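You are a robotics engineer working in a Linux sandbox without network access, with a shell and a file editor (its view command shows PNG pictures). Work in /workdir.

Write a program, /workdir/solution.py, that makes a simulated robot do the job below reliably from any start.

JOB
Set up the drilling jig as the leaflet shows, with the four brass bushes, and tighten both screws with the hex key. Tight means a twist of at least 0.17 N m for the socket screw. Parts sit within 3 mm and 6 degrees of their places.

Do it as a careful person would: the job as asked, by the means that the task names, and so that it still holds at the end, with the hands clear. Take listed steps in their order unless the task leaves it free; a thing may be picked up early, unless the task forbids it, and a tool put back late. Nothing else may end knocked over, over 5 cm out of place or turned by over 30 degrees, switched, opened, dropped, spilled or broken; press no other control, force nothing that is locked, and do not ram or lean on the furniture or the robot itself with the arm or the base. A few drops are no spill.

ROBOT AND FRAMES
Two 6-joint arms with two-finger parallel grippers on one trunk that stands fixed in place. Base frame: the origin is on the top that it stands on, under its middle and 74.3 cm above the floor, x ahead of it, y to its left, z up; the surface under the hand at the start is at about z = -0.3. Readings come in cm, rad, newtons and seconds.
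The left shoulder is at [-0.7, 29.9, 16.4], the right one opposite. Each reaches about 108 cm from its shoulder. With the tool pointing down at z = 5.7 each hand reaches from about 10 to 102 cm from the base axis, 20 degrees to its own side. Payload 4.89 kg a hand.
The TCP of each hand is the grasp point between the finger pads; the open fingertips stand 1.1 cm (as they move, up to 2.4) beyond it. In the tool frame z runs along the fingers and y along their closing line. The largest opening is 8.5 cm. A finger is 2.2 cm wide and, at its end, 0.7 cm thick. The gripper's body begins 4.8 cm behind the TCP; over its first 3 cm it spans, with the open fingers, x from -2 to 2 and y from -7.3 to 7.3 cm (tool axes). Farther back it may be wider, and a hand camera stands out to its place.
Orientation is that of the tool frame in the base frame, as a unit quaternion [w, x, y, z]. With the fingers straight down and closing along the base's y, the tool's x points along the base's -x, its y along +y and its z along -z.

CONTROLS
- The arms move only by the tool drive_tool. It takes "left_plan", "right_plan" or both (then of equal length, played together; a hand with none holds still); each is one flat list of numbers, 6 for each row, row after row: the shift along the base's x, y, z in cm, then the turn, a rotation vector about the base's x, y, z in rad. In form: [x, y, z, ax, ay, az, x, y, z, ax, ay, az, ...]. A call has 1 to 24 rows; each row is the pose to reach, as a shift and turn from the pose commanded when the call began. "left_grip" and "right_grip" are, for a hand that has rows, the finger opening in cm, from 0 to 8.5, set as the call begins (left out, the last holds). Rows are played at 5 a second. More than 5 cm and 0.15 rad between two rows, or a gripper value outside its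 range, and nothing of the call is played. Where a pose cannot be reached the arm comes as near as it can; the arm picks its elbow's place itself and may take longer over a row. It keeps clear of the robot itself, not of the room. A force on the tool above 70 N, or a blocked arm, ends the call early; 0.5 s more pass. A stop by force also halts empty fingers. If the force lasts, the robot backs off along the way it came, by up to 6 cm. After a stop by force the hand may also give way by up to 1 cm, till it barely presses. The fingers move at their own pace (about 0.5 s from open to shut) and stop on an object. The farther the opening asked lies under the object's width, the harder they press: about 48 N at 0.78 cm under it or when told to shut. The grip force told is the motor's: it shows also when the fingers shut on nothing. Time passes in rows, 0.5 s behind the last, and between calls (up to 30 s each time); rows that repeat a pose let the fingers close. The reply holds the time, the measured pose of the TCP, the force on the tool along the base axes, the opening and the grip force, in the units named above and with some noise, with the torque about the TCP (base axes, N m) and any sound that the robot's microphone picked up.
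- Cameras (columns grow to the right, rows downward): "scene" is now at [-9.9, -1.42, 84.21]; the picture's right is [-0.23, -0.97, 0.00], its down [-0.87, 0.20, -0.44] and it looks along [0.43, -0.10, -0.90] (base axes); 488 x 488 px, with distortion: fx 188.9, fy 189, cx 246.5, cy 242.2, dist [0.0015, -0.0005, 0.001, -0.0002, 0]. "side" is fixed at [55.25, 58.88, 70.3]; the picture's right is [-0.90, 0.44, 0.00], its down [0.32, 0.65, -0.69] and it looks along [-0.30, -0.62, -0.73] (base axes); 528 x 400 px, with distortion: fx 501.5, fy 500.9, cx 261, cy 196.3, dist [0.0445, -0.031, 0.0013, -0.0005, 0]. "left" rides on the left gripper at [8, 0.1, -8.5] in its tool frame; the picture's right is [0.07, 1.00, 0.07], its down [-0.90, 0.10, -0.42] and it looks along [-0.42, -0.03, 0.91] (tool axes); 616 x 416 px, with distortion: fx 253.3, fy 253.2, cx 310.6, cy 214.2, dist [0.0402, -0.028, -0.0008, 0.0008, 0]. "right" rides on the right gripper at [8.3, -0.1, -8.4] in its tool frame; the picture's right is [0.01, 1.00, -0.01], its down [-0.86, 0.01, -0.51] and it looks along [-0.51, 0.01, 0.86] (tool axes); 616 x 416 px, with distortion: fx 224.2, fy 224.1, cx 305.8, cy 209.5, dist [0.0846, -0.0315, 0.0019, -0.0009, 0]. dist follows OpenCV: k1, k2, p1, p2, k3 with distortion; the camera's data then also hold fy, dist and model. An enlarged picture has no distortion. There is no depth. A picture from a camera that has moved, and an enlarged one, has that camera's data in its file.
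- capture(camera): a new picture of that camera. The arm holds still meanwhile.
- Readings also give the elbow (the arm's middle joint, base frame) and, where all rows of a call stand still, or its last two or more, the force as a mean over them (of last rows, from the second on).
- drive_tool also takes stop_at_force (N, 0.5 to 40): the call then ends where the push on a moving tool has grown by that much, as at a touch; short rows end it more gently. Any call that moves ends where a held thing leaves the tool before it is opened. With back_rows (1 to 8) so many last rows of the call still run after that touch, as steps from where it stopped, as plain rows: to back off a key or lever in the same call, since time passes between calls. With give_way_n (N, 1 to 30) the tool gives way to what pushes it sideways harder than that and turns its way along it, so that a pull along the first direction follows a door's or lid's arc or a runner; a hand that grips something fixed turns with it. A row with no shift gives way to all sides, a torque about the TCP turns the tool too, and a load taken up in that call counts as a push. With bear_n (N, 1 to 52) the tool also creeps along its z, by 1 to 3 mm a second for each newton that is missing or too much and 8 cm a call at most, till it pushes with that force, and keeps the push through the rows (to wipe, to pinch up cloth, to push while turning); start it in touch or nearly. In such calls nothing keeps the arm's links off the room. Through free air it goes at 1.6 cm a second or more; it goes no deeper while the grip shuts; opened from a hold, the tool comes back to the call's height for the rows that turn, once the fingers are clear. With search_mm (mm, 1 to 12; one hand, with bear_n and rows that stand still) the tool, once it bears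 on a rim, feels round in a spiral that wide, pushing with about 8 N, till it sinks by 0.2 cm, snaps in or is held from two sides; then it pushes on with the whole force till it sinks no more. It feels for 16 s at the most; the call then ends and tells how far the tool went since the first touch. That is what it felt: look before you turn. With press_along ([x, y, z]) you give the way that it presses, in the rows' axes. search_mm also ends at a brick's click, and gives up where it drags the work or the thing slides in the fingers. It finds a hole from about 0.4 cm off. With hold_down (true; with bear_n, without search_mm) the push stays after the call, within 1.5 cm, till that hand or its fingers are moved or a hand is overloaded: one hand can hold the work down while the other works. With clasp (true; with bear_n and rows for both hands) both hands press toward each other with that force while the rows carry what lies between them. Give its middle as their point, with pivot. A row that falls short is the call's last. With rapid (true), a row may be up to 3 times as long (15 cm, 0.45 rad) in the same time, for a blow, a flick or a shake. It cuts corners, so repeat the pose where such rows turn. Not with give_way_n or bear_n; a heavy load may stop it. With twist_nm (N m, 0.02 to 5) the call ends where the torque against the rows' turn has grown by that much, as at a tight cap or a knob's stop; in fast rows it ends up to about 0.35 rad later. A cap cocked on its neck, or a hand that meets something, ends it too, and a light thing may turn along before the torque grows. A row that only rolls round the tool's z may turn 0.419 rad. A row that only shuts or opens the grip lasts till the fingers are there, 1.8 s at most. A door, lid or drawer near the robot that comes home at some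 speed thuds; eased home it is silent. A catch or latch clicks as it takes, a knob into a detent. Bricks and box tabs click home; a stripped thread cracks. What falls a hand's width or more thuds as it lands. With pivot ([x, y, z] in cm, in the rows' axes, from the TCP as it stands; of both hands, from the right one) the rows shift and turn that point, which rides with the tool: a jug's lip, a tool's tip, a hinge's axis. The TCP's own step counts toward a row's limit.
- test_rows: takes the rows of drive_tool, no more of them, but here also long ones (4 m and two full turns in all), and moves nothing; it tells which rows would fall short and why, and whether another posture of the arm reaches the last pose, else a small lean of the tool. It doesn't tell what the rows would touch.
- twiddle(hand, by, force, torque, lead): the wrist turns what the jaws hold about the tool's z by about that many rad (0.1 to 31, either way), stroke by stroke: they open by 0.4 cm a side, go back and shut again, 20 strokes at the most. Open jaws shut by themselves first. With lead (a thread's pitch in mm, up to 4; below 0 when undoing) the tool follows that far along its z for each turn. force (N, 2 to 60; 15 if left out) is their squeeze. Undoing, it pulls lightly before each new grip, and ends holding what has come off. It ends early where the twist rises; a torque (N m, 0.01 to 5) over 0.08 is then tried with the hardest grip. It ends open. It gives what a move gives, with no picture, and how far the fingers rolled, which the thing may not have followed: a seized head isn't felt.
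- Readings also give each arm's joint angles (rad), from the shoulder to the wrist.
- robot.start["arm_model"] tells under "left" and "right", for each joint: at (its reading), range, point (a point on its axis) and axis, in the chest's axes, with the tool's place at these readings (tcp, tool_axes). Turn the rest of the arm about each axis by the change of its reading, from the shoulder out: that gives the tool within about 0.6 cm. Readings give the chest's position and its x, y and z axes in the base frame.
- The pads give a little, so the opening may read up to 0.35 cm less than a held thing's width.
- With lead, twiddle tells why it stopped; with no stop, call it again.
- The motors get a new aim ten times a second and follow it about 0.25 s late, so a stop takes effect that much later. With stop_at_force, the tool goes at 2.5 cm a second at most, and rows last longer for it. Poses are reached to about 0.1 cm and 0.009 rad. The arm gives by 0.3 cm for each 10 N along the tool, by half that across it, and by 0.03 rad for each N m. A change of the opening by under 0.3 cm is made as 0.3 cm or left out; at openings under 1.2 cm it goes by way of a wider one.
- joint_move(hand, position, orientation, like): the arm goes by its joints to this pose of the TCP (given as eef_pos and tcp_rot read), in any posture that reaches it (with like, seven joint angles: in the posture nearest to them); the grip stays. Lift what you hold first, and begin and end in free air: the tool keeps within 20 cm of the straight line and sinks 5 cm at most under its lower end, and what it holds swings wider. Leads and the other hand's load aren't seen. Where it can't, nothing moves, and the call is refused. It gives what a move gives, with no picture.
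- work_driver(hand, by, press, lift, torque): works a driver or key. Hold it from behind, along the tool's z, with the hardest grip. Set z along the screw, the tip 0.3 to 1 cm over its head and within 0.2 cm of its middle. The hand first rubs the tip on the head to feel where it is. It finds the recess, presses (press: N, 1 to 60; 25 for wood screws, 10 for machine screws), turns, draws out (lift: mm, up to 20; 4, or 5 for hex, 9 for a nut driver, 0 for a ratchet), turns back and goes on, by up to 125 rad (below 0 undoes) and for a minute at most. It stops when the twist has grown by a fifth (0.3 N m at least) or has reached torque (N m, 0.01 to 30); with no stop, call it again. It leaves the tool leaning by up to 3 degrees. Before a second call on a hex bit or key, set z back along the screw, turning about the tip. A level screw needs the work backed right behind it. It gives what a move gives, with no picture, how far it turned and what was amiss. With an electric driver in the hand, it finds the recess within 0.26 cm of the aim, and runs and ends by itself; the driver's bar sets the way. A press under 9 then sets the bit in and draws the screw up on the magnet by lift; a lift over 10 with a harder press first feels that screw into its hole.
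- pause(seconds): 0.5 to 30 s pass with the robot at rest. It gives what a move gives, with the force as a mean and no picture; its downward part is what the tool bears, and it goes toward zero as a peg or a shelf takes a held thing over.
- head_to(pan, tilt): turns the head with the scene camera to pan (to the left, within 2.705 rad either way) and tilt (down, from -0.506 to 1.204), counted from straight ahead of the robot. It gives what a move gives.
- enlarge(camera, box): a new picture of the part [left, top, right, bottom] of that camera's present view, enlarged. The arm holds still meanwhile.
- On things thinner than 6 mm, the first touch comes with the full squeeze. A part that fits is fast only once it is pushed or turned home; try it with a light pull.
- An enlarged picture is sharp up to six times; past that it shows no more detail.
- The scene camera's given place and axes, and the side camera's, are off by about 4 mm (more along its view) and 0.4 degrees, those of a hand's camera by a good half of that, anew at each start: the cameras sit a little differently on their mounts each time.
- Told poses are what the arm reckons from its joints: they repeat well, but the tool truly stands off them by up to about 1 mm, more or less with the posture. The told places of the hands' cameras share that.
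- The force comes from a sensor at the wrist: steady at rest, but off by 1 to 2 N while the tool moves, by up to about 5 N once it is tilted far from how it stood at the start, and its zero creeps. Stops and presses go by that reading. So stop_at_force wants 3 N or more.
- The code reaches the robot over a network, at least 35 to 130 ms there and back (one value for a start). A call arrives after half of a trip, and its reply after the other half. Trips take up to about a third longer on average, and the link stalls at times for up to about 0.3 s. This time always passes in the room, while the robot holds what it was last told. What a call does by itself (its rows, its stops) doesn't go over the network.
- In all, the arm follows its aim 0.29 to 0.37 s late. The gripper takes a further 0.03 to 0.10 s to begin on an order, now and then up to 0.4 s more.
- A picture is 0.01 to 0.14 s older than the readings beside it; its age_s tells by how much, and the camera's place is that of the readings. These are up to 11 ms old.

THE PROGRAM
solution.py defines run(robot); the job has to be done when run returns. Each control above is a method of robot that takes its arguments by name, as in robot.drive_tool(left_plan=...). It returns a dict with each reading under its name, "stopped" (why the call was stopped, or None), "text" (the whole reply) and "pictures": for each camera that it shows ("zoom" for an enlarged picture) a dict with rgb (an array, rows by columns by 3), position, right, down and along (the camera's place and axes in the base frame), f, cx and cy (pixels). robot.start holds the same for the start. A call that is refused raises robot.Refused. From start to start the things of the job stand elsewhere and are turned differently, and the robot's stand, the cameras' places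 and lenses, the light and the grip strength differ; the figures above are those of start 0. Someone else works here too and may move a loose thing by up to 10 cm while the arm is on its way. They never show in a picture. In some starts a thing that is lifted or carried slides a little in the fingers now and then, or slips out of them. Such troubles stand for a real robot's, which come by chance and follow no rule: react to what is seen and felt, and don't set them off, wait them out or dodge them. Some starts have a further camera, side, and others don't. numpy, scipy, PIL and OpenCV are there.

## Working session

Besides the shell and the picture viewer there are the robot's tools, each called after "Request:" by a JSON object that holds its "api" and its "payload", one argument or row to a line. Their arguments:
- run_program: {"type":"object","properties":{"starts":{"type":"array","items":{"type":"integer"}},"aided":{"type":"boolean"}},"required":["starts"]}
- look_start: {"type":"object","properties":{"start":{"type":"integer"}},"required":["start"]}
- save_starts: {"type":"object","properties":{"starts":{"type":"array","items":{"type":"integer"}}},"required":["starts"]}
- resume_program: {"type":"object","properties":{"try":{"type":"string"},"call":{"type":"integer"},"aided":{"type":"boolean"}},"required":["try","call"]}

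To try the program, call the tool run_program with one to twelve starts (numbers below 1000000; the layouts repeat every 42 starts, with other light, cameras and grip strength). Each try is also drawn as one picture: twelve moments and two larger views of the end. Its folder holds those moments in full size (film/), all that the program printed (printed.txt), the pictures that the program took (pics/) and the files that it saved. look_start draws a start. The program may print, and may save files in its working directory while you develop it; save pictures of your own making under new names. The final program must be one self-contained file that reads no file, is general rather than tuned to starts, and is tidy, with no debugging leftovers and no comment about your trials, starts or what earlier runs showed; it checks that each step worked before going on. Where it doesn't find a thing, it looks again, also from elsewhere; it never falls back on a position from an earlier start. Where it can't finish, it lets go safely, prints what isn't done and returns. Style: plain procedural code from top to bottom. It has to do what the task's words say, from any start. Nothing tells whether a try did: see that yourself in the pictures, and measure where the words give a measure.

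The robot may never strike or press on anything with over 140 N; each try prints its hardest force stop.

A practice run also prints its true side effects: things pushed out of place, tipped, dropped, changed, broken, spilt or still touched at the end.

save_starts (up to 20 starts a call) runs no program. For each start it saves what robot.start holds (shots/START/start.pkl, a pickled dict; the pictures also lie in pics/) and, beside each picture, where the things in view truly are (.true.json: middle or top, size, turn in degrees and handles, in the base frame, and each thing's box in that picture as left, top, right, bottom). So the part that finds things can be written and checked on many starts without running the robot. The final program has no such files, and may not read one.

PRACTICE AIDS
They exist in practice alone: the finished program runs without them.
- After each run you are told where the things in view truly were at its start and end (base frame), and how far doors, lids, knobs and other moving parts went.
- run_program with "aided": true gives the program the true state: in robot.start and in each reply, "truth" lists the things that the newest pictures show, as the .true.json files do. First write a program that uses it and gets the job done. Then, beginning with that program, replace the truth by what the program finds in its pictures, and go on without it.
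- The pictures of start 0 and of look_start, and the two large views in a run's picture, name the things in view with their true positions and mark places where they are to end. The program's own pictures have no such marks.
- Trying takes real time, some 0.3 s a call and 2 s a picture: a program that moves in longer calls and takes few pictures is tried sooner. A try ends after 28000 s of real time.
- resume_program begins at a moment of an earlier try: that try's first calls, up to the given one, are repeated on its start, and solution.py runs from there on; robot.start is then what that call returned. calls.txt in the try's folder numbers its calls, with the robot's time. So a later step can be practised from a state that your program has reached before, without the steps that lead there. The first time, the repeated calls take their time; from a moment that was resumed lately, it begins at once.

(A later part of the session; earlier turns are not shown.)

```bash
cd /workdir && ls -la . src exp && cat src/a_geometry.py src/b_shapes.py src/c_vision.py
```

```text
.:
total 68
drwxr-xr-x  8 agent agent 4096 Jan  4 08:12 .
drwxr-xr-x 22 root  root  4096 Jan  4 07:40 ..
drwxr-xr-x  2 agent agent 4096 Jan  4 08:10 exp
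-rw-r--r--  1 agent agent  747 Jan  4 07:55 floor.py
-rw-r--r--  1 agent agent  658 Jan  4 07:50 mos.py
drwxr-xr-x  2 agent agent 4096 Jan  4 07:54 pics
drwxr-xr-x 23 agent agent 4096 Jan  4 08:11 runs
drwxr-xr-x 49 agent agent 4096 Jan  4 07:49 shots
-rw-r--r--  1 agent agent 4636 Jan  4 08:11 solution.py
drwxr-xr-x  2 agent agent 4096 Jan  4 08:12 src
drwxr-xr-x  3 agent agent 4096 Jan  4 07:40 start0
-rw-r--r--  1 agent agent  585 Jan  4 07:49 survey.py
-rw-r--r--  1 agent agent 1173 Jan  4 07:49 survey2.py
-rw-r--r--  1 agent agent 1486 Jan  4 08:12 t.py
-rw-r--r--  1 agent agent 1509 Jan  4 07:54 topmaps.py

exp:
total 36
drwxr-xr-x 2 agent agent 4096 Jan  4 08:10 .
drwxr-xr-x 8 agent agent 4096 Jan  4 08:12 ..
-rw-r--r-- 1 agent agent 3214 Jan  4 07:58 e1.py
-rw-r--r-- 1 agent agent  993 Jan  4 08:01 e2.py
-rw-r--r-- 1 agent agent 2813 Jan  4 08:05 e3.py
-rw-r--r-- 1 agent agent  482 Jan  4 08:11 e4.py
-rw-r--r-- 1 agent agent 4154 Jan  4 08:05 kin.py
-rw-r--r-- 1 agent agent  478 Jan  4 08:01 park.py

src:
total 24
drwxr-xr-x 2 agent agent 4096 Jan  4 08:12 .
drwxr-xr-x 8 agent agent 4096 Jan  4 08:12 ..
-rw-r--r-- 1 agent agent 3257 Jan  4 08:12 a_geometry.py
-rw-r--r-- 1 agent agent 3898 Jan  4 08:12 b_shapes.py
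-rw-r--r-- 1 agent agent 5866 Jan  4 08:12 c_vision.py
"""Sets up the drilling jig: fence, side stop, bush plate, two screws (tightened), four brass bushes.

Lengths are in cm and angles in rad; poses are 4 x 4 matrices in the base frame. Things are found by
matching the edges of small solid models to the pictures, and the same models keep the arms clear.
"""
import itertools
from collections import namedtuple
from types import SimpleNamespace

import cv2
import numpy as np
from numpy.linalg import inv, norm
from scipy.spatial.transform import Rotation

X, Y, UP = np.eye(3)
HANDS = ("left", "right")


# ---------------------------------------------------------------- poses and solids

def pose(position=(0, 0, 0), turn=(0, 0, 0)):
    T = np.eye(4)
    T[:3, :3] = cv2.Rodrigues(np.array(turn, float))[0]
    T[:3, 3] = position
    return T


def spin(angle):
    return pose(turn=angle * UP)


def raised(T, height):
    return pose(height * UP) @ T


def apply(T, points):
    return np.asarray(points, float) @ T[:3, :3].T + T[:3, 3]


def unit(v):
    return v / np.maximum(norm(v, axis=-1, keepdims=True), 1e-9)


def step_between(A, B):
    """The shift and the rotation vector, in base axes, that take pose A to pose B."""
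    return np.r_[B[:3, 3] - A[:3, 3], Rotation.from_matrix(B[:3, :3] @ A[:3, :3].T).as_rotvec()]


def stepped(A, step):
    B = pose(turn=step[3:]) @ A
    B[:3, 3] = A[:3, 3] + step[:3]
    return B


# A box, or a cylinder along its z, grown on all sides by pad.
Solid = namedtuple("Solid", "T half round pad")


def box(centre, size, turn=(0, 0, 0)):
    return Solid(pose(centre, turn), np.array(size) / 2, False, 0.0)


def peg(x, y, low, high, width):
    return Solid(pose((x, y, (low + high) / 2)), np.array([width, width, high - low]) / 2, True, 0.0)


def capsule(a, b, radius):
    a, b = np.array(a, float), np.array(b, float)
    along = unit(b - a)
    T = pose((a + b) / 2, unit(np.cross(UP, along)) * np.arccos(np.clip(along[2], -1, 1)))
    return Solid(T, norm(b - a) / 2 * UP, True, radius)


def distance(solid, points):
    p = np.abs((points - solid.T[:3, 3]) @ solid.T[:3, :3])
    x, y, z = p[..., 0], p[..., 1], p[..., 2] - solid.half[2]
    x, y = (np.hypot(x, y) - solid.half[0], -99.0) if solid.round else (x - solid.half[0], y - solid.half[1])
    outside = np.sqrt(np.maximum(x, 0) ** 2 + np.maximum(y, 0) ** 2 + np.maximum(z, 0) ** 2)
    return outside + np.minimum(np.maximum(np.maximum(x, y), z), 0) - solid.pad


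def hidden(points, eye, solids, grow=0.0):
    """Tells for each point whether a solid stands between it and the eye."""
    out = np.zeros(len(points), bool)
    for solid in solids:
        half = solid.half + solid.pad + grow
        e = (eye - solid.T[:3, 3]) @ solid.T[:3, :3]
        d = (points - eye) @ solid.T[:3, :3] + 1e-9
        first, second = (-half - e) / d, (half - e) / d
        enter, leave = np.minimum(first, second).max(1), np.maximum(first, second).min(1)
        if solid.round:
            a, b = (d[:, :2] ** 2).sum(1), d[:, :2] @ e[:2]
            root = np.sqrt(np.maximum(b * b - a * (e[:2] @ e[:2] - half[0] ** 2), 0))
            enter, leave = np.maximum(enter, (-b - root) / a), np.minimum(leave, (root - b) / a)
        out |= np.maximum(enter, 0) < np.minimum(leave, 1)
    return out


# ---------------------------------------------------------------- the things, at their nominal size

# holes: (x, y, z, width) of each rim. turns: how often the look repeats in one turn about the vertical.
Shape = namedtuple("Shape", "solids holes turns")

PIN_X, SCREW_X, PIN_Y, JIG_TOP = 6.6, 2.2, 4.3, 0.75
STOP_PLACE = (-8.1, -3.4)
PLATE_PIN_Y = 1.2
PLATE_SEATS = [(x, -1.7) for x in (-2.95, 2.95, -5.65, 5.65)]
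HOLDER_SEATS = [(x, y) for y in (-5.3, -0.3) for x in (-6, -2, 2, 6)]
KEY_SEAT = (-3.0, 6.0)
ROW = [(-PIN_X, 0.88), (-SCREW_X, 0.92), (SCREW_X, 0.92), (PIN_X, 0.88)]
SHAPES = {
    "jig": Shape([box((0, 0, 0), (22, 13.4, 2 * JIG_TOP))]
                 + [peg(x, PIN_Y, JIG_TOP, JIG_TOP + 3.0, 0.8) for x in (-PIN_X, PIN_X)]
                 + [peg(STOP_PLACE[0], STOP_PLACE[1] + y, JIG_TOP, JIG_TOP + 1.4, 0.6) for y in (-1.5, 1.5)],
                 [(x, PIN_Y, JIG_TOP, 0.92) for x in (-SCREW_X, SCREW_X)], 1),
    "fence": Shape([box((0, 0, 0), (20, 3.2, 1.4))], [(x, 0, 0.7, d) for x, d in ROW], 2),
    "stop": Shape([box((0, 0, 0), (2.2, 5.6, 1.6))], [(0, y, 0.8, 0.76) for y in (-1.5, 1.5)], 2),
    "plate": Shape([box((0, 0, 0), (15.6, 5.6, 1.2))],
                   [(x, PLATE_PIN_Y, 0.6, d) for x, d in ROW] + [(x, y, 0.6, 1.08) for x, y in PLATE_SEATS], 1),
    "screw": Shape([peg(0, 0, 1.3, 2.1, 1.3), peg(0, 0, -2.1, 1.3, 0.74)], [], 1),
    "bush": Shape([peg(0, 0, -0.05, 1.15, 1.6), peg(0, 0, -1.15, -0.05, 1.0)], [(0, 0, 1.15, 0.5)], 1),
    "key": Shape([box((0, 0, 4.6), (7.1, 1.9, 1.9)), peg(0, 0, -5.6, 3.6, 0.64)], [], 1),
    "holder": Shape([box((0, 0, 0), (16, 16, 4))], [(x, y, 2, 1.05) for x, y in HOLDER_SEATS] + [(*KEY_SEAT, 2, 0.85)], 1),
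    "leaflet": Shape([box((0, -2.8, 12.6), (40, 0.1, 28.3), (-0.47, 0, 0)), box((0, 6, 9), (40, 6, 18))], [], 1),
}


def new_thing(kind, T, scale):
    return SimpleNamespace(kind=kind, T=T, scale=scale, seat=None)


def solids_of(thing):
    out = []
    for solid in SHAPES[thing.kind].solids:
        T = solid.T.copy()
        T[:3, 3] *= thing.scale
        out.append(solid._replace(T=thing.T @ T, half=solid.half * thing.scale))
    return out


def outline(thing, eye, spacing):
    """Points and directions, in the thing's own frame at nominal size, along the edges that the eye sees."""
    shape = SHAPES[thing.kind]
    eye = apply(inv(thing.T), eye) / thing.scale
    points, directions = [], []

    def edge(a, b):
        count = int(np.clip(norm(b - a) / spacing, 2, 40))
        points.append(np.linspace(a, b, count + 2)[1:-1])
        directions.append(np.tile(unit(b - a), (count, 1)))

    def rim(centre, radius):
        a = np.linspace(0, 2 * np.pi, int(np.clip(2 * np.pi * radius / spacing, 12, 32)), endpoint=False)
        ring = np.c_[np.cos(a), np.sin(a), 0 * a]
        points.append(centre + radius * ring)
        directions.append(np.cross(UP, ring))

    for solid in shape.solids:
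        centre, half = solid.T[:3, 3], solid.half
        if solid.round:
            rim(centre - half * UP, half[0])
            rim(centre + half * UP, half[0])
            to_eye = (eye - centre) * [1, 1, 0]
            sine = min(half[0] / max(norm(to_eye), 1e-6), 1)
            for side in (-1, 1):
                out = half[0] * (sine * unit(to_eye) + side * np.sqrt(1 - sine ** 2) * np.cross(UP, unit(to_eye)))
                edge(centre + out - half * UP, centre + out + half * UP)
        else:
            for axis, a, b in itertools.product(range(3), (-1, 1), (-1, 1)):
                edge(*apply(solid.T, np.roll([[-1, a, b], [1, a, b]], axis, 1) * half))
    for *centre, width in shape.holes:
        rim(np.array(centre), width / 2)
    points, directions = np.vstack(points), np.vstack(directions)
    keep = ~hidden(points, eye, shape.solids, -0.004)
    keep &= norm(np.cross(directions, unit(points - eye)), axis=1) > 0.3
    return points[keep], directions[keep]


# ---------------------------------------------------------------- pictures

def camera_pose(picture):
    T = pose(picture["position"])
    T[:3, :3] = Rotation.from_matrix(np.c_[picture["right"], picture["down"], picture["along"]]).as_matrix()
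    return T


def new_view(picture, correction=np.eye(4), screens=()):
    """A picture with its camera's pose, its colour gradients and the parts of the robot that may hide things."""
    T = camera_pose(picture) @ correction
    tone = cv2.GaussianBlur(np.log(picture["rgb"].astype("f4") + 40), (0, 0), 0.9)
    slopes = [cv2.Sobel(tone, -1, *order, scale=1 / 8) for order in ((1, 0), (0, 1))]
    grain = float(np.median(norm(slopes[0], axis=2)))
    return SimpleNamespace(lens=picture, rgb=picture["rgb"], tone=tone, slopes=slopes, faint=0.004 + 2 * grain,
                           T=T, eye=T[:3, 3], screens=list(screens))


def project(lens, T, points):
    p = (np.asarray(points, float) - T[:3, 3]) @ T[:3, :3]
    depth = np.maximum(p[..., 2], 1e-3)
    x, y = p[..., 0] / depth, p[..., 1] / depth
    k1, k2, p1, p2, _ = lens.get("dist", np.zeros(5))
    r = np.minimum(x * x + y * y, 3)
    gain = 1 + k1 * r + k2 * r * r
    u = lens["cx"] + lens["f"] * (x * gain + 2 * p1 * x * y + p2 * (r + 2 * x * x))
    v = lens["cy"] + lens.get("fy", lens["f"]) * (y * gain + p1 * (r + 2 * y * y) + 2 * p2 * x * y)
    return np.clip(np.stack([u, v], -1), -1e4, 1e4)


def sample(image, pixels):
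    flat = pixels.reshape(-1, pixels.shape[-2], 2).astype("f4")
    return cv2.remap(image, flat, None, cv2.INTER_LINEAR, borderMode=cv2.BORDER_REPLICATE).reshape(pixels.shape[:-1] + image.shape[2:])


def in_frame(lens, pixels):
    return np.all((pixels > 3) & (pixels < np.array(lens["rgb"].shape[1::-1]) - 4), -1)


def in_sight(view, points, screens=(), grow=0.0):
    return in_frame(view.lens, project(view.lens, view.T, points)) & ~hidden(points, view.eye, view.screens + list(screens), grow)


def pixel_size(view, point):
    return max((point - view.eye) @ view.T[:3, 2], 5) / view.lens["f"]


def nearest_edges(view, pixels, normals, reach):
    """For each pixel, how far along its normal the likeliest edge lies, and how clear it is (0 to 1)."""
    offsets = np.arange(-np.ceil(reach) - 1, np.ceil(reach) + 1.1, 0.5)
    along = pixels[:, None] + offsets[:, None] * normals[:, None]
    gx, gy = (sample(slope, along) for slope in view.slopes)
    nx, ny = normals[:, 0, None, None], normals[:, 1, None, None]
    across, askew = norm(gx * nx + gy * ny, axis=2), norm(gx * ny - gy * nx, axis=2)
    middle, before, after = across[:, 2:-2], across[:, :-4], across[:, 4:]
    peak = (middle >= across[:, 1:-3]) & (middle >= across[:, 3:-1]) & (middle > view.faint) & (middle > 1.3 * askew[:, 2:-2])
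    strength = peak * middle / (middle + 2 * view.faint)
    best = np.arange(len(pixels)), np.argmax(strength * np.exp(-0.7 * (offsets[2:-2] / reach) ** 2), 1)
    bend = np.maximum(2 * middle[best] - before[best] - after[best], 1e-6)
    return offsets[2:-2][best[1]] + np.clip((after[best] - before[best]) / (2 * bend), -0.5, 0.5), strength[best]


def fit(thing, views, play, screens=(), frame=None, reach=0.35, size_play=0.0, mount_play=0.0):
    """Moves a model till its edges lie on those of the pictures.

    play: the expected error of the pose, as three shifts and three turns in frame (default: base axes at
    the thing). The result also tells the share of its edges that were found, and, with mount_play, the
    correction for the camera's mount.
    """
    frame = pose(thing.T[:3, 3]) if frame is None else frame
    local = inv(frame) @ thing.T
    spread = np.r_[play, size_play, mount_play * np.array([0.25, 0.25, 0.4, 0.005, 0.005, 0.005])]
    free = np.flatnonzero(spread)
    x = np.zeros(13)

    def state(x):
        d = x * spread
        return frame @ pose(d[:3], d[3:6]) @ local, thing.scale * (1 + d[6]), pose(d[7:10], d[10:])

    def pixels(x, view, points):
        T, scale, mount = state(x)
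        return project(view.lens, view.T @ mount, apply(T, points * scale))

    found = new_thing(thing.kind, thing.T, thing.scale)
    found.match, found.seen, found.mount = 0.0, 0.0, np.eye(4)
    for share in (1, 1, 0.6, 0.35, 0.2, 0.1, 0.1):
        slopes, errors, weights, widths, total = [], [], [], [], 0
        for view in views:
            size = pixel_size(view, found.T[:3, 3])
            points, directions = outline(found, view.eye, max(3 * size, 0.08))
            total += len(points)
            keep = in_sight(view, apply(found.T, points * found.scale), screens)
            if keep.sum() < 8:
                continue
            points, directions = points[keep], directions[keep]
            at = pixels(x, view, points)
            normals = unit(pixels(x, view, points + 0.01 * directions) - at)[:, ::-1] * [1, -1]
            width = max(share * reach / size, 2.5)
            offsets, strength = nearest_edges(view, at, normals, width)
            slopes.append(np.stack([((pixels(x + 0.01 * np.eye(13)[k], view, points) - at) * normals).sum(1) * 100 for k in free], 1))
            errors.append(offsets)
            weights.append(strength)
            widths.append(np.full(len(at), width))
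        if not slopes:
            return found
        J, error, weight, width = np.vstack(slopes), *map(np.concatenate, (errors, weights, widths))
        change = np.zeros(len(free))
        for softness in (1, 0.5, 0.3, 0.3):
            w = weight / (1 + ((error - J @ change) / (softness * width)) ** 2) ** 2 / width
            change = np.linalg.solve(J.T @ (w[:, None] * J) + np.eye(len(free)), J.T @ (w * error) - x[free])
        x[free] += change
        found.T, found.scale, found.mount = state(x)
    found.match = float(np.mean((weight > 0) & (np.abs(error - J @ change) < 1.3)))
    found.seen = len(error) / total
    return found
```

```bash
cd /workdir && cat exp/kin.py exp/park.py exp/e2.py; nproc; free -g
```

```text
import time, pickle
import cv2
import numpy as np
from scipy.spatial.transform import Rotation as Rot
UP=np.array([0.,0,1]); BASE=np.array([6.,-42,16.4])
SIDE={'right':np.array([1.,1,1]),'left':np.array([1.,-1,1])}
LO=np.array([-2.967,-1.658,0.035,-1.152,-2.967,-3.054]); HI=np.array([2.967,1.954,2.862,4.764,2.967,3.054])
def chain(hand,q):
    q=np.atleast_2d(q); c=lambda a:np.cos(a)[:,None]; s=lambda a:np.sin(a)[:,None]
    u=c(q[:,0])*[1,0,0]+s(q[:,0])*[0,1,0]; n=np.cross(UP,u)
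    a=s(q[:,1])*u+c(q[:,1])*UP; b=s(q[:,1]+q[:,2])*u+c(q[:,1]+q[:,2])*UP
    ph=q[:,1]+q[:,2]-q[:,3]; d=c(ph)*u-s(ph)*UP; e=s(ph)*u+c(ph)*UP
    z=n*c(q[:,4])-e*s(q[:,4]); x=-d*c(q[:,5])-np.cross(z,d)*s(q[:,5])
    el=BASE+.7*n+42.5*a; w1=el+39.2*b; w2=w1+12.7*n; w3=w2+10*d; p=w3+24.2*z
    B=BASE+0*n
    caps=np.stack([np.stack(k,1) for k in [(B-10*UP,B+2*UP),(B+3.8*n,B+15.8*n),(B+13.8*n,B+13.8*n+40*a),(el+2*n,el+14*n),(el+b,el+39*b),(w1-2*n,w1+12*n),(w2-d,w2+11*d),(w3-2*z,w3+6*z),(w3+8*z,w3+15*z)]],1)
    m=SIDE[hand]; T=np.tile(np.eye(4),(len(q),1,1)); T[:,:3,0]=x*m; T[:,:3,2]=z*m; T[:,:3,1]=np.cross(z*m,x*m); T[:,:3,3]=p*m
    return T,caps*m
RAD=np.array([6,6,5,5.5,3.8,4,4,4,4])
def ik(hand,T,flip=1):
    T=T.reshape(-1,4,4); m=SIDE[hand]; x,z,p=T[:,:3,0]*m,T[:,:3,2]*m,T[:,:3,3]*m
    w=p-24.2*z-BASE
    with np.errstate(invalid='ignore'):
        a=np.sqrt(w[:,0]**2+w[:,1]**2-13.4**2); q1=np.arctan2(w[:,1],w[:,0])-np.arctan2(13.4,a)
        u=np.stack([np.cos(q1),np.sin(q1),0*q1],1); n=np.cross(UP,u)
        q5=flip*np.arccos((z*n).sum(1)); ph=np.arctan2(-flip*(z*u).sum(1),-flip*z[:,2])
        d=np.cos(ph)[:,None]*u-np.sin(ph)[:,None]*UP
        r,h=a-10*np.cos(ph),w[:,2]+10*np.sin(ph)
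        q3=np.arccos((r*r+h*h-42.5**2-39.2**2)/(2*42.5*39.2)); q2=np.arctan2(r,h)-np.arctan2(39.2*np.sin(q3),42.5+39.2*np.cos(q3))
        q4=(q2+q3-ph+1.3)%(2*np.pi)-1.3; q6=np.arctan2(-(x*np.cross(z,d)).sum(1),-(x*d).sum(1))
    return np.stack([q1,q2,q3,q4,q5,q6],1)
def told(r,h):
    T=np.eye(4); T[:3,:3]=Rot.from_quat(r[h+'_tcp_rot'],scalar_first=True).as_matrix(); T[:3,3]=r[h+'_eef_pos']; return T
def joints(r,h): return np.delete(r[h+'_joint angles'],2)
def down(p,yaw=0,tilt=0):
    T=np.eye(4); T[:3,:3]=Rot.from_euler('z',yaw).as_matrix()@np.diag([-1.,1,-1])@Rot.from_euler('y',tilt).as_matrix(); T[:3,3]=p; return T
def rows(T0,Ts): return [float(v) for T in Ts for v in np.r_[T[:3,3]-T0[:3,3],Rot.from_matrix(T[:3,:3]@T0[:3,:3].T).as_rotvec()]]
def line(A,B,step=4.,turn=.12):
    d=B[:3,3]-A[:3,3]; w=Rot.from_matrix(B[:3,:3]@A[:3,:3].T).as_rotvec(); n=int(max(np.linalg.norm(d)/step,np.linalg.norm(w)/turn))+1
    out=[]
    for i in range(1,n+1):
        T=np.eye(4); T[:3,:3]=Rot.from_rotvec(w*i/n).as_matrix()@A[:3,:3]; T[:3,3]=A[:3,3]+d*i/n; out.append(T)
    return out
def jline(h,qa,qb):
    for n in range(1,400):
        T=chain(h,np.linspace(qa,qb,n+1))[0]
        if np.linalg.norm(np.diff(T[:,:3,3],axis=0),axis=1).max()<4.3 and (Rot.from_matrix(T[1:,:3,:3])*Rot.from_matrix(T[:-1,:3,:3]).inv()).magnitude().max()<.13: return list(T[1:])
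CMD={}
def play(robot,h,Ts,**kw):
    if h not in CMD: CMD[h]=told(robot.start,h)
    for i in range(0,len(Ts),24):
        r=robot.drive_tool(**{h+'_plan':rows(CMD[h],Ts[i:i+24])},**kw); CMD[h]=Ts[i:i+24][-1]
        if r['stopped']: print('STOP',r['stopped']); CMD[h]=told(r,h); break
        if np.linalg.norm(CMD[h][:3,3]-r[h+'_eef_pos'])>.25:
            print('OFF',CMD[h][:3,3],r[h+'_eef_pos'],{k:v for k,v in r.items() if k not in robot.start}); CMD[h]=told(r,h); break
    return r
def proj(p,P):
    d=np.asarray(P,float)-p['position']; z=d@p['along']; x=d@p['right']/z; y=d@p['down']/z
    k=p.get('dist',[0]*5); r=x*x+y*y; g=1+k[0]*r+k[1]*r*r
    u=p['cx']+p['f']*(x*g+2*k[2]*x*y+k[3]*(r+2*x*x)); v=p['cy']+p.get('fy',p['f'])*(y*g+k[2]*(r+2*y*y)+2*k[3]*x*y)
    return np.stack([np.where((z<0)|(r>4),-50,u),v],-1).astype('f4')
def segdist(a,b,c,d):
    t=np.linspace(0,1,41)[:,None]; P=a[...,None,:]+t*(b-a)[...,None,:]
    e=(d-c)[...,None,:]; s=np.clip(((P-c[...,None,:])*e).sum(-1)/(e*e).sum(-1),0,1)
    return np.linalg.norm(P-c[...,None,:]-s[...,None]*e,axis=-1).min(-1)
PARK=np.array([1.57,.04,.33,1.9,2.5,0])
def park(robot):
    for h in SIDE:
        q=joints(robot.start,h); m=np.array([q[0],0,.37,.37,1.571,q[5]]); m2=m.copy(); m2[0]=max(q[0],.2); m2[5]=0
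        m3=PARK.copy(); m3[0]=max(m2[0],.7)
        A=told(robot.start,h); B=A.copy(); B[2,3]+=8
        r=play(robot,h,line(A,B)+line(B,chain(h,m)[0][0])+jline(h,m,m2)+jline(h,m2,m3)+jline(h,m3,PARK))
        if abs(joints(r,h)-PARK).max()>.05: print('park',h,joints(r,h))
    return r
def run(robot):
    r=park(robot)
    out={'start':{k:v for k,v in robot.start.items() if k!='pictures'},'tiles':[],'wide':[],'truth':{}}
    def keep(c,key,cam):
        out[key].append(c['pictures'][cam])
        for t in c.get('truth',[]): out['truth'][(t['name'],round(t['centre'][0]/1.5),round(t['centre'][1]/1.5))]=t
        return c['pictures'][cam]
    p=keep(robot.capture(camera='scene'),'wide','scene')
    yc=(p['position']-p['along']*p['position'][2]/p['along'][2])[1]
    for x in (8,44):
        for y in yc+np.array([-54,-18,18,54]):
            uv=proj(p,[[x+a,y+b,0] for a in (-20,20) for b in (-20,20)]); c=(uv.min(0)+uv.max(0))/2; s=np.ptp(uv,axis=0).max()/2
            c=np.clip(c,s,488-s)
            keep(robot.enlarge(camera='scene',box=[int(v) for v in np.r_[c-s,c+s]]),'tiles','zoom')
    for pan,tilt in ((-.9,1.15),(.5,1.0)):
        robot.head_to(pan=pan,tilt=tilt); keep(robot.capture(camera='scene'),'wide','scene')
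    pickle.dump(out,open('survey.pkl','wb'))
2
               total        used        free      shared  buff/cache   available
Mem:               3           0           3           0           0           3
Swap:              0           0           0
```

View /workdir/start0/pics/000_side.png

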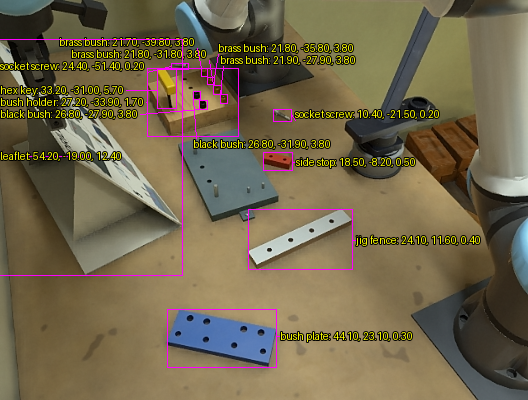

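```bash
cd /workdir && cat t.py; cat exp/e3.py exp/e4.py; ls runs; python3 -c "
import pickle
d=pickle.load(open('runs/009_start0/survey.pkl','rb'))
print(d['start'].keys())
print({k:(v if k!='rgb' else v.shape) for k,v in d['tiles'][0].items()})
for k,v in d['truth'].items(): print(k,{a:b for a,b in v.items() if a in ('centre','size','yaw','tilt')})
"
```

```text
for f in 'a_geometry b_shapes c_vision'.split(): exec(open(f'src/{f}.py').read())
import pickle,time
np.set_printoptions(suppress=True,precision=3,linewidth=200)
d=pickle.load(open('runs/011_start0/close.pkl','rb')); S=.992; Z=-.3
def P(x,y,z,a): return pose((x,y,z),(0,0,np.radians(a)))
init={'plate':P(44.1,23.1,Z+.6*S,-39),'fence':P(24.1,11.6,Z+.7*S,-176),'stop':P(18.5,-8.2,Z+.8*S,-136),'jig':P(29.7,-9.7,Z+.75*S,-93.2),'holder':P(27.2,-33.9,Z+2*S,-91)}
full=dict(SHAPES)
for k in ('plate','holder','fence'):
    SHAPES[k]=full[k]._replace(holes=[]); t=time.time()
    f=fit(new_thing(k,init[k],S),[new_view(p) for p in d[k]],[.5,.5,.001,0,0,.05],reach=.7,size_play=.02,mount_play=1)
    print(k,step_between(init[k],f.T),f.scale,step_between(np.eye(4),f.mount),f.match,f.seen,time.time()-t)
    if k=='plate': C=f.mount
for k in init:
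    V=[new_view(p,C) for p in d[k]]
    SHAPES[k]=full[k]._replace(holes=[],solids=full[k].solids[:1])
    f=fit(new_thing(k,init[k],S),V,[.5,.5,.2,0,0,.05],reach=.5,mount_play=.2); print(k,step_between(init[k],f.T),f.match)
    V=[new_view(p,C@f.mount) for p in d[k]]
    for x,y,z,w in full[k].holes+([(x,PIN_Y,3.75,.62) for x in (-6.6,6.6)]+[(-8.1,y,2.15,.45) for y in (-1.9,-4.9)] if k=='jig' else []):
        SHAPES['h']=Shape([],[(0,0,0,w)],1)
        g=fit(new_thing('h',f.T@pose(np.array([x,y,z])*S),S),V,[.3,.3,.3,0,0,0],size_play=.2,reach=.3)
        print('   ',(x,y,z,w),(inv(f.T)@g.T)[:3,3]/S,round(w*g.scale/S,3),round(g.match,2))
def run(robot):
    np.set_printoptions(suppress=True,precision=2)
    r=park(robot); h='left'; out={}
    th={}
    for t in robot.start['truth']: th.setdefault(t['name'],[]).append(t)
    def zoom(cam,key,P,rad):
        p=robot.capture(camera=cam)['pictures'][cam]; H,W=p['rgb'].shape[:2]
        c=proj(p,P); s=max(rad*p['f']/((P-p['position'])@p['along']),H/12)*np.array([W/H,1]); s=np.minimum(s,[W/2,H/2]); c=np.clip(c,s,[W,H]-s)
        out.setdefault(key,[]).append(robot.enlarge(camera=cam,box=[int(v) for v in np.r_[c-s,c+s]])['pictures']['zoom'])
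    def go(T,**kw): return play(robot,h,line(CMD[h],T)+[T],**kw)
    T=down([28,5,34]); play(robot,h,jline(h,PARK,np.array([.7,0,.5,.5,1.57,0]))+jline(h,np.array([.7,0,.5,.5,1.57,0]),ik(h,T)[0]))
    for name,c,rad,z in [('plate',th['bush plate'][0]['centre'],9,14),('fence',th['jig fence'][0]['centre'],11,14),('stop',th['side stop'][0]['centre'],4,8),('screw',th['socket screw'][1]['centre'],3,8),('jig',[30,-9,1],12,17),('holder',th['bush holder'][0]['centre'],11,19)]:
        c=np.array(c)
        for yaw,off in ((0,7),(1.5,3),(-1.5,9)) if name!='screw' else ((-2.8,7),(-2.2,3),(-3.1,0)):
            p=c+off*np.array([np.cos(yaw),np.sin(yaw),0]); p[2]=z
            go(down(p,yaw)); zoom(h,name,c,rad)
        go(down([p[0]+4,p[1],22],-.7))
    robot.head_to(pan=0,tilt=.2); pickle.dump(out,open('close.pkl','wb'))
    def present(key,rad,dz):
        A=CMD[h].copy(); B=A.copy(); B[2,3]=25; go(B); go(down([25,0,40],0))
        for yaw in (0,-1.571):
            go(down([22,0,78],yaw)); zoom('scene',key,np.array([22,0,78+dz]),rad); out.setdefault(key+'T',[]).append(CMD[h])
        out.setdefault(key+'hand',[]).append(robot.enlarge(camera=h,box=[208,200,408,335])['pictures']['zoom'])
        go(down([25,0,40],0)); go(B); return A
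    for name,w,dz,lift in (('brass bush',2.6,2.4-.95,2),('hex key',3.5,2.4-2,5)):
        t=th[name][0]; c=np.array(t['centre']); c[2]=t['foot_top_z'][1]+dz
        go(down(c+[0,0,8],-1.59),left_grip=w); go(down(c,-1.59)); r=play(robot,h,[CMD[h]]*3,left_grip=0); print(name,r['left_opening'],r['left_gripper_force'],r['left_contact_force'])
        for k in (.1,.2,.4,.8,lift): r=go(down(c+[0,0,k],-1.59)); print(k,r['left_contact_force'],r['left_eef_pos'])
        A=present(name,3 if lift==2 else 7,-2 if lift==2 else -5); go(A)
        r=play(robot,h,line(A,down(c-[0,0,.3],-1.59),.3),stop_at_force=8); print(r['text'][:420],c)
        play(robot,h,[CMD[h]]*3,left_grip=w); go(down(c+[0,0,10],-1.59))
    go(down([25,0,40],0))
    for w,yaw in ((8.5,0),(3,0),(0,0),(0,-1.571)):
        go(down([22,0,78],yaw),left_grip=w); play(robot,h,[CMD[h]]*3); zoom('scene','hand',np.array([22,0,84]),11); out.setdefault('handT',[]).append(CMD[h])
    out['start']=robot.start
    pickle.dump(out,open('close.pkl','wb'))
def run(robot):
    def say(c): print([(t['name'],t['centre'],t['yaw'],t['tilt']) for t in c['truth'] if t['name'] in ('hex key','bush holder')])
    h='right'; play(robot,h,jline(h,joints(robot.start,h),np.array([-1.5,-.3,1.6,1.3,1.57,0])))
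    say(robot.capture(camera='scene'))
    for qa,qb in (([-1.557,0.496,1.539,-1.108,-1.571,1.583],[-1.555,-0.028,2.096,2.066,1.573,0.016]),):
        for T in chain(h,np.linspace(qa,qb,9))[0]: print(T[:3,3].round(),(T@[9,0,-9,1]).round())
002_start1
005_start6
006_start6
007_start2
008_start2
009_start0
009_start1
009_start2
009_start22
009_start27
009_start28
009_start3
009_start33
009_start35
009_start37
009_start4
009_start5
010_start0
011_start0
012_start2
013_start2
dict_keys(['stopped', 'text', 't', 'left_eef_pos', 'left_tcp_rot', 'left_contact_force', 'left_torque', 'left_opening', 'left_gripper_force', 'left_joint angles', 'left_elbow', 'right_eef_pos', 'right_tcp_rot', 'right_contact_force', 'right_torque', 'right_opening', 'right_gripper_force', 'right_joint angles', 'right_elbow', 'chest position', 'chest axes', 'head pan, tilt', 'truth', 'arm_model'])
{'position': array([-9.9 , -1.42, 84.21]), 'right': array([-0.2267, -0.974 ,  0.    ]), 'down': array([-0.8743,  0.2035, -0.4407]), 'along': array([ 0.4292, -0.0999, -0.8977]), 'f': 767.9, 'cx': -266.0, 'cy': 147.9, 'age_s': 0.123, 'rgb': (488, 488, 3)}
('jig fence', 16, 8) {'centre': [24.1, 11.6, 0.4], 'size': [19.8, 3.2, 1.4], 'yaw': -176.0, 'tilt': 0}
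('side stop', 12, -5) {'centre': [18.5, -8.2, 0.5], 'size': [2.2, 5.6, 1.6], 'yaw': -136.0, 'tilt': 0}
('bush plate', 29, 15) {'centre': [44.1, 23.1, 0.3], 'size': [15.5, 5.6, 1.2], 'yaw': -39.0, 'tilt': 0}
('brass bush', 15, -19) {'centre': [21.9, -27.9, 3.8], 'size': [1.6, 1.6, 2.3], 'yaw': -165.0, 'tilt': 0}
('brass bush', 15, -21) {'centre': [21.8, -31.8, 3.8], 'size': [1.6, 1.6, 2.3], 'yaw': -159.0, 'tilt': 0}
('brass bush', 15, -24) {'centre': [21.8, -35.8, 3.8], 'size': [1.6, 1.6, 2.3], 'yaw': -128.0, 'tilt': 0}
('brass bush', 14, -27) {'centre': [21.7, -39.8, 3.8], 'size': [1.6, 1.6, 2.3], 'yaw': 151.0, 'tilt': 0}
('socket screw', 16, -34) {'centre': [24.4, -51.4, 0.2], 'size': [1.3, 1.3, 4.2], 'yaw': -113.0, 'tilt': 84}
('socket screw', 7, -14) {'centre': [10.4, -21.5, 0.2], 'size': [1.3, 1.3, 4.2], 'yaw': -173.0, 'tilt': 84}
```

```bash
cd /workdir && python3 -c "
import pickle,cv2,numpy as np
d=pickle.load(open('runs/011_start0/close.pkl','rb'))
print({k:len(v) for k,v in d.items()})
ims=[d['hex key'][0],d['hex key'][1],d['brass bush'][0],d['hex keyhand'][0],d['brass bushhand'][0],d['holder'][0],d['holder'][1],d['hand'][0],d['hand'][3]]
ims=[cv2.resize(i['rgb'],(460,int(460*i['rgb'].shape[0]/i['rgb'].shape[1]))) for i in ims]
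ims=[np.vstack([i,np.zeros((460-i.shape[0],460,3),'u1')]) for i in ims]
cv2.imwrite('pics/a.png',np.vstack([np.hstack(ims[i:i+3]) for i in (0,3,6)])[...,::-1])
"
```

```text
{'plate': 3, 'fence': 3, 'stop': 3, 'screw': 3, 'jig': 3, 'holder': 3, 'brass bush': 2, 'brass bushT': 2, 'brass bushhand': 1, 'hex key': 2, 'hex keyT': 2, 'hex keyhand': 1, 'hand': 4, 'handT': 4, 'start': 25}
```

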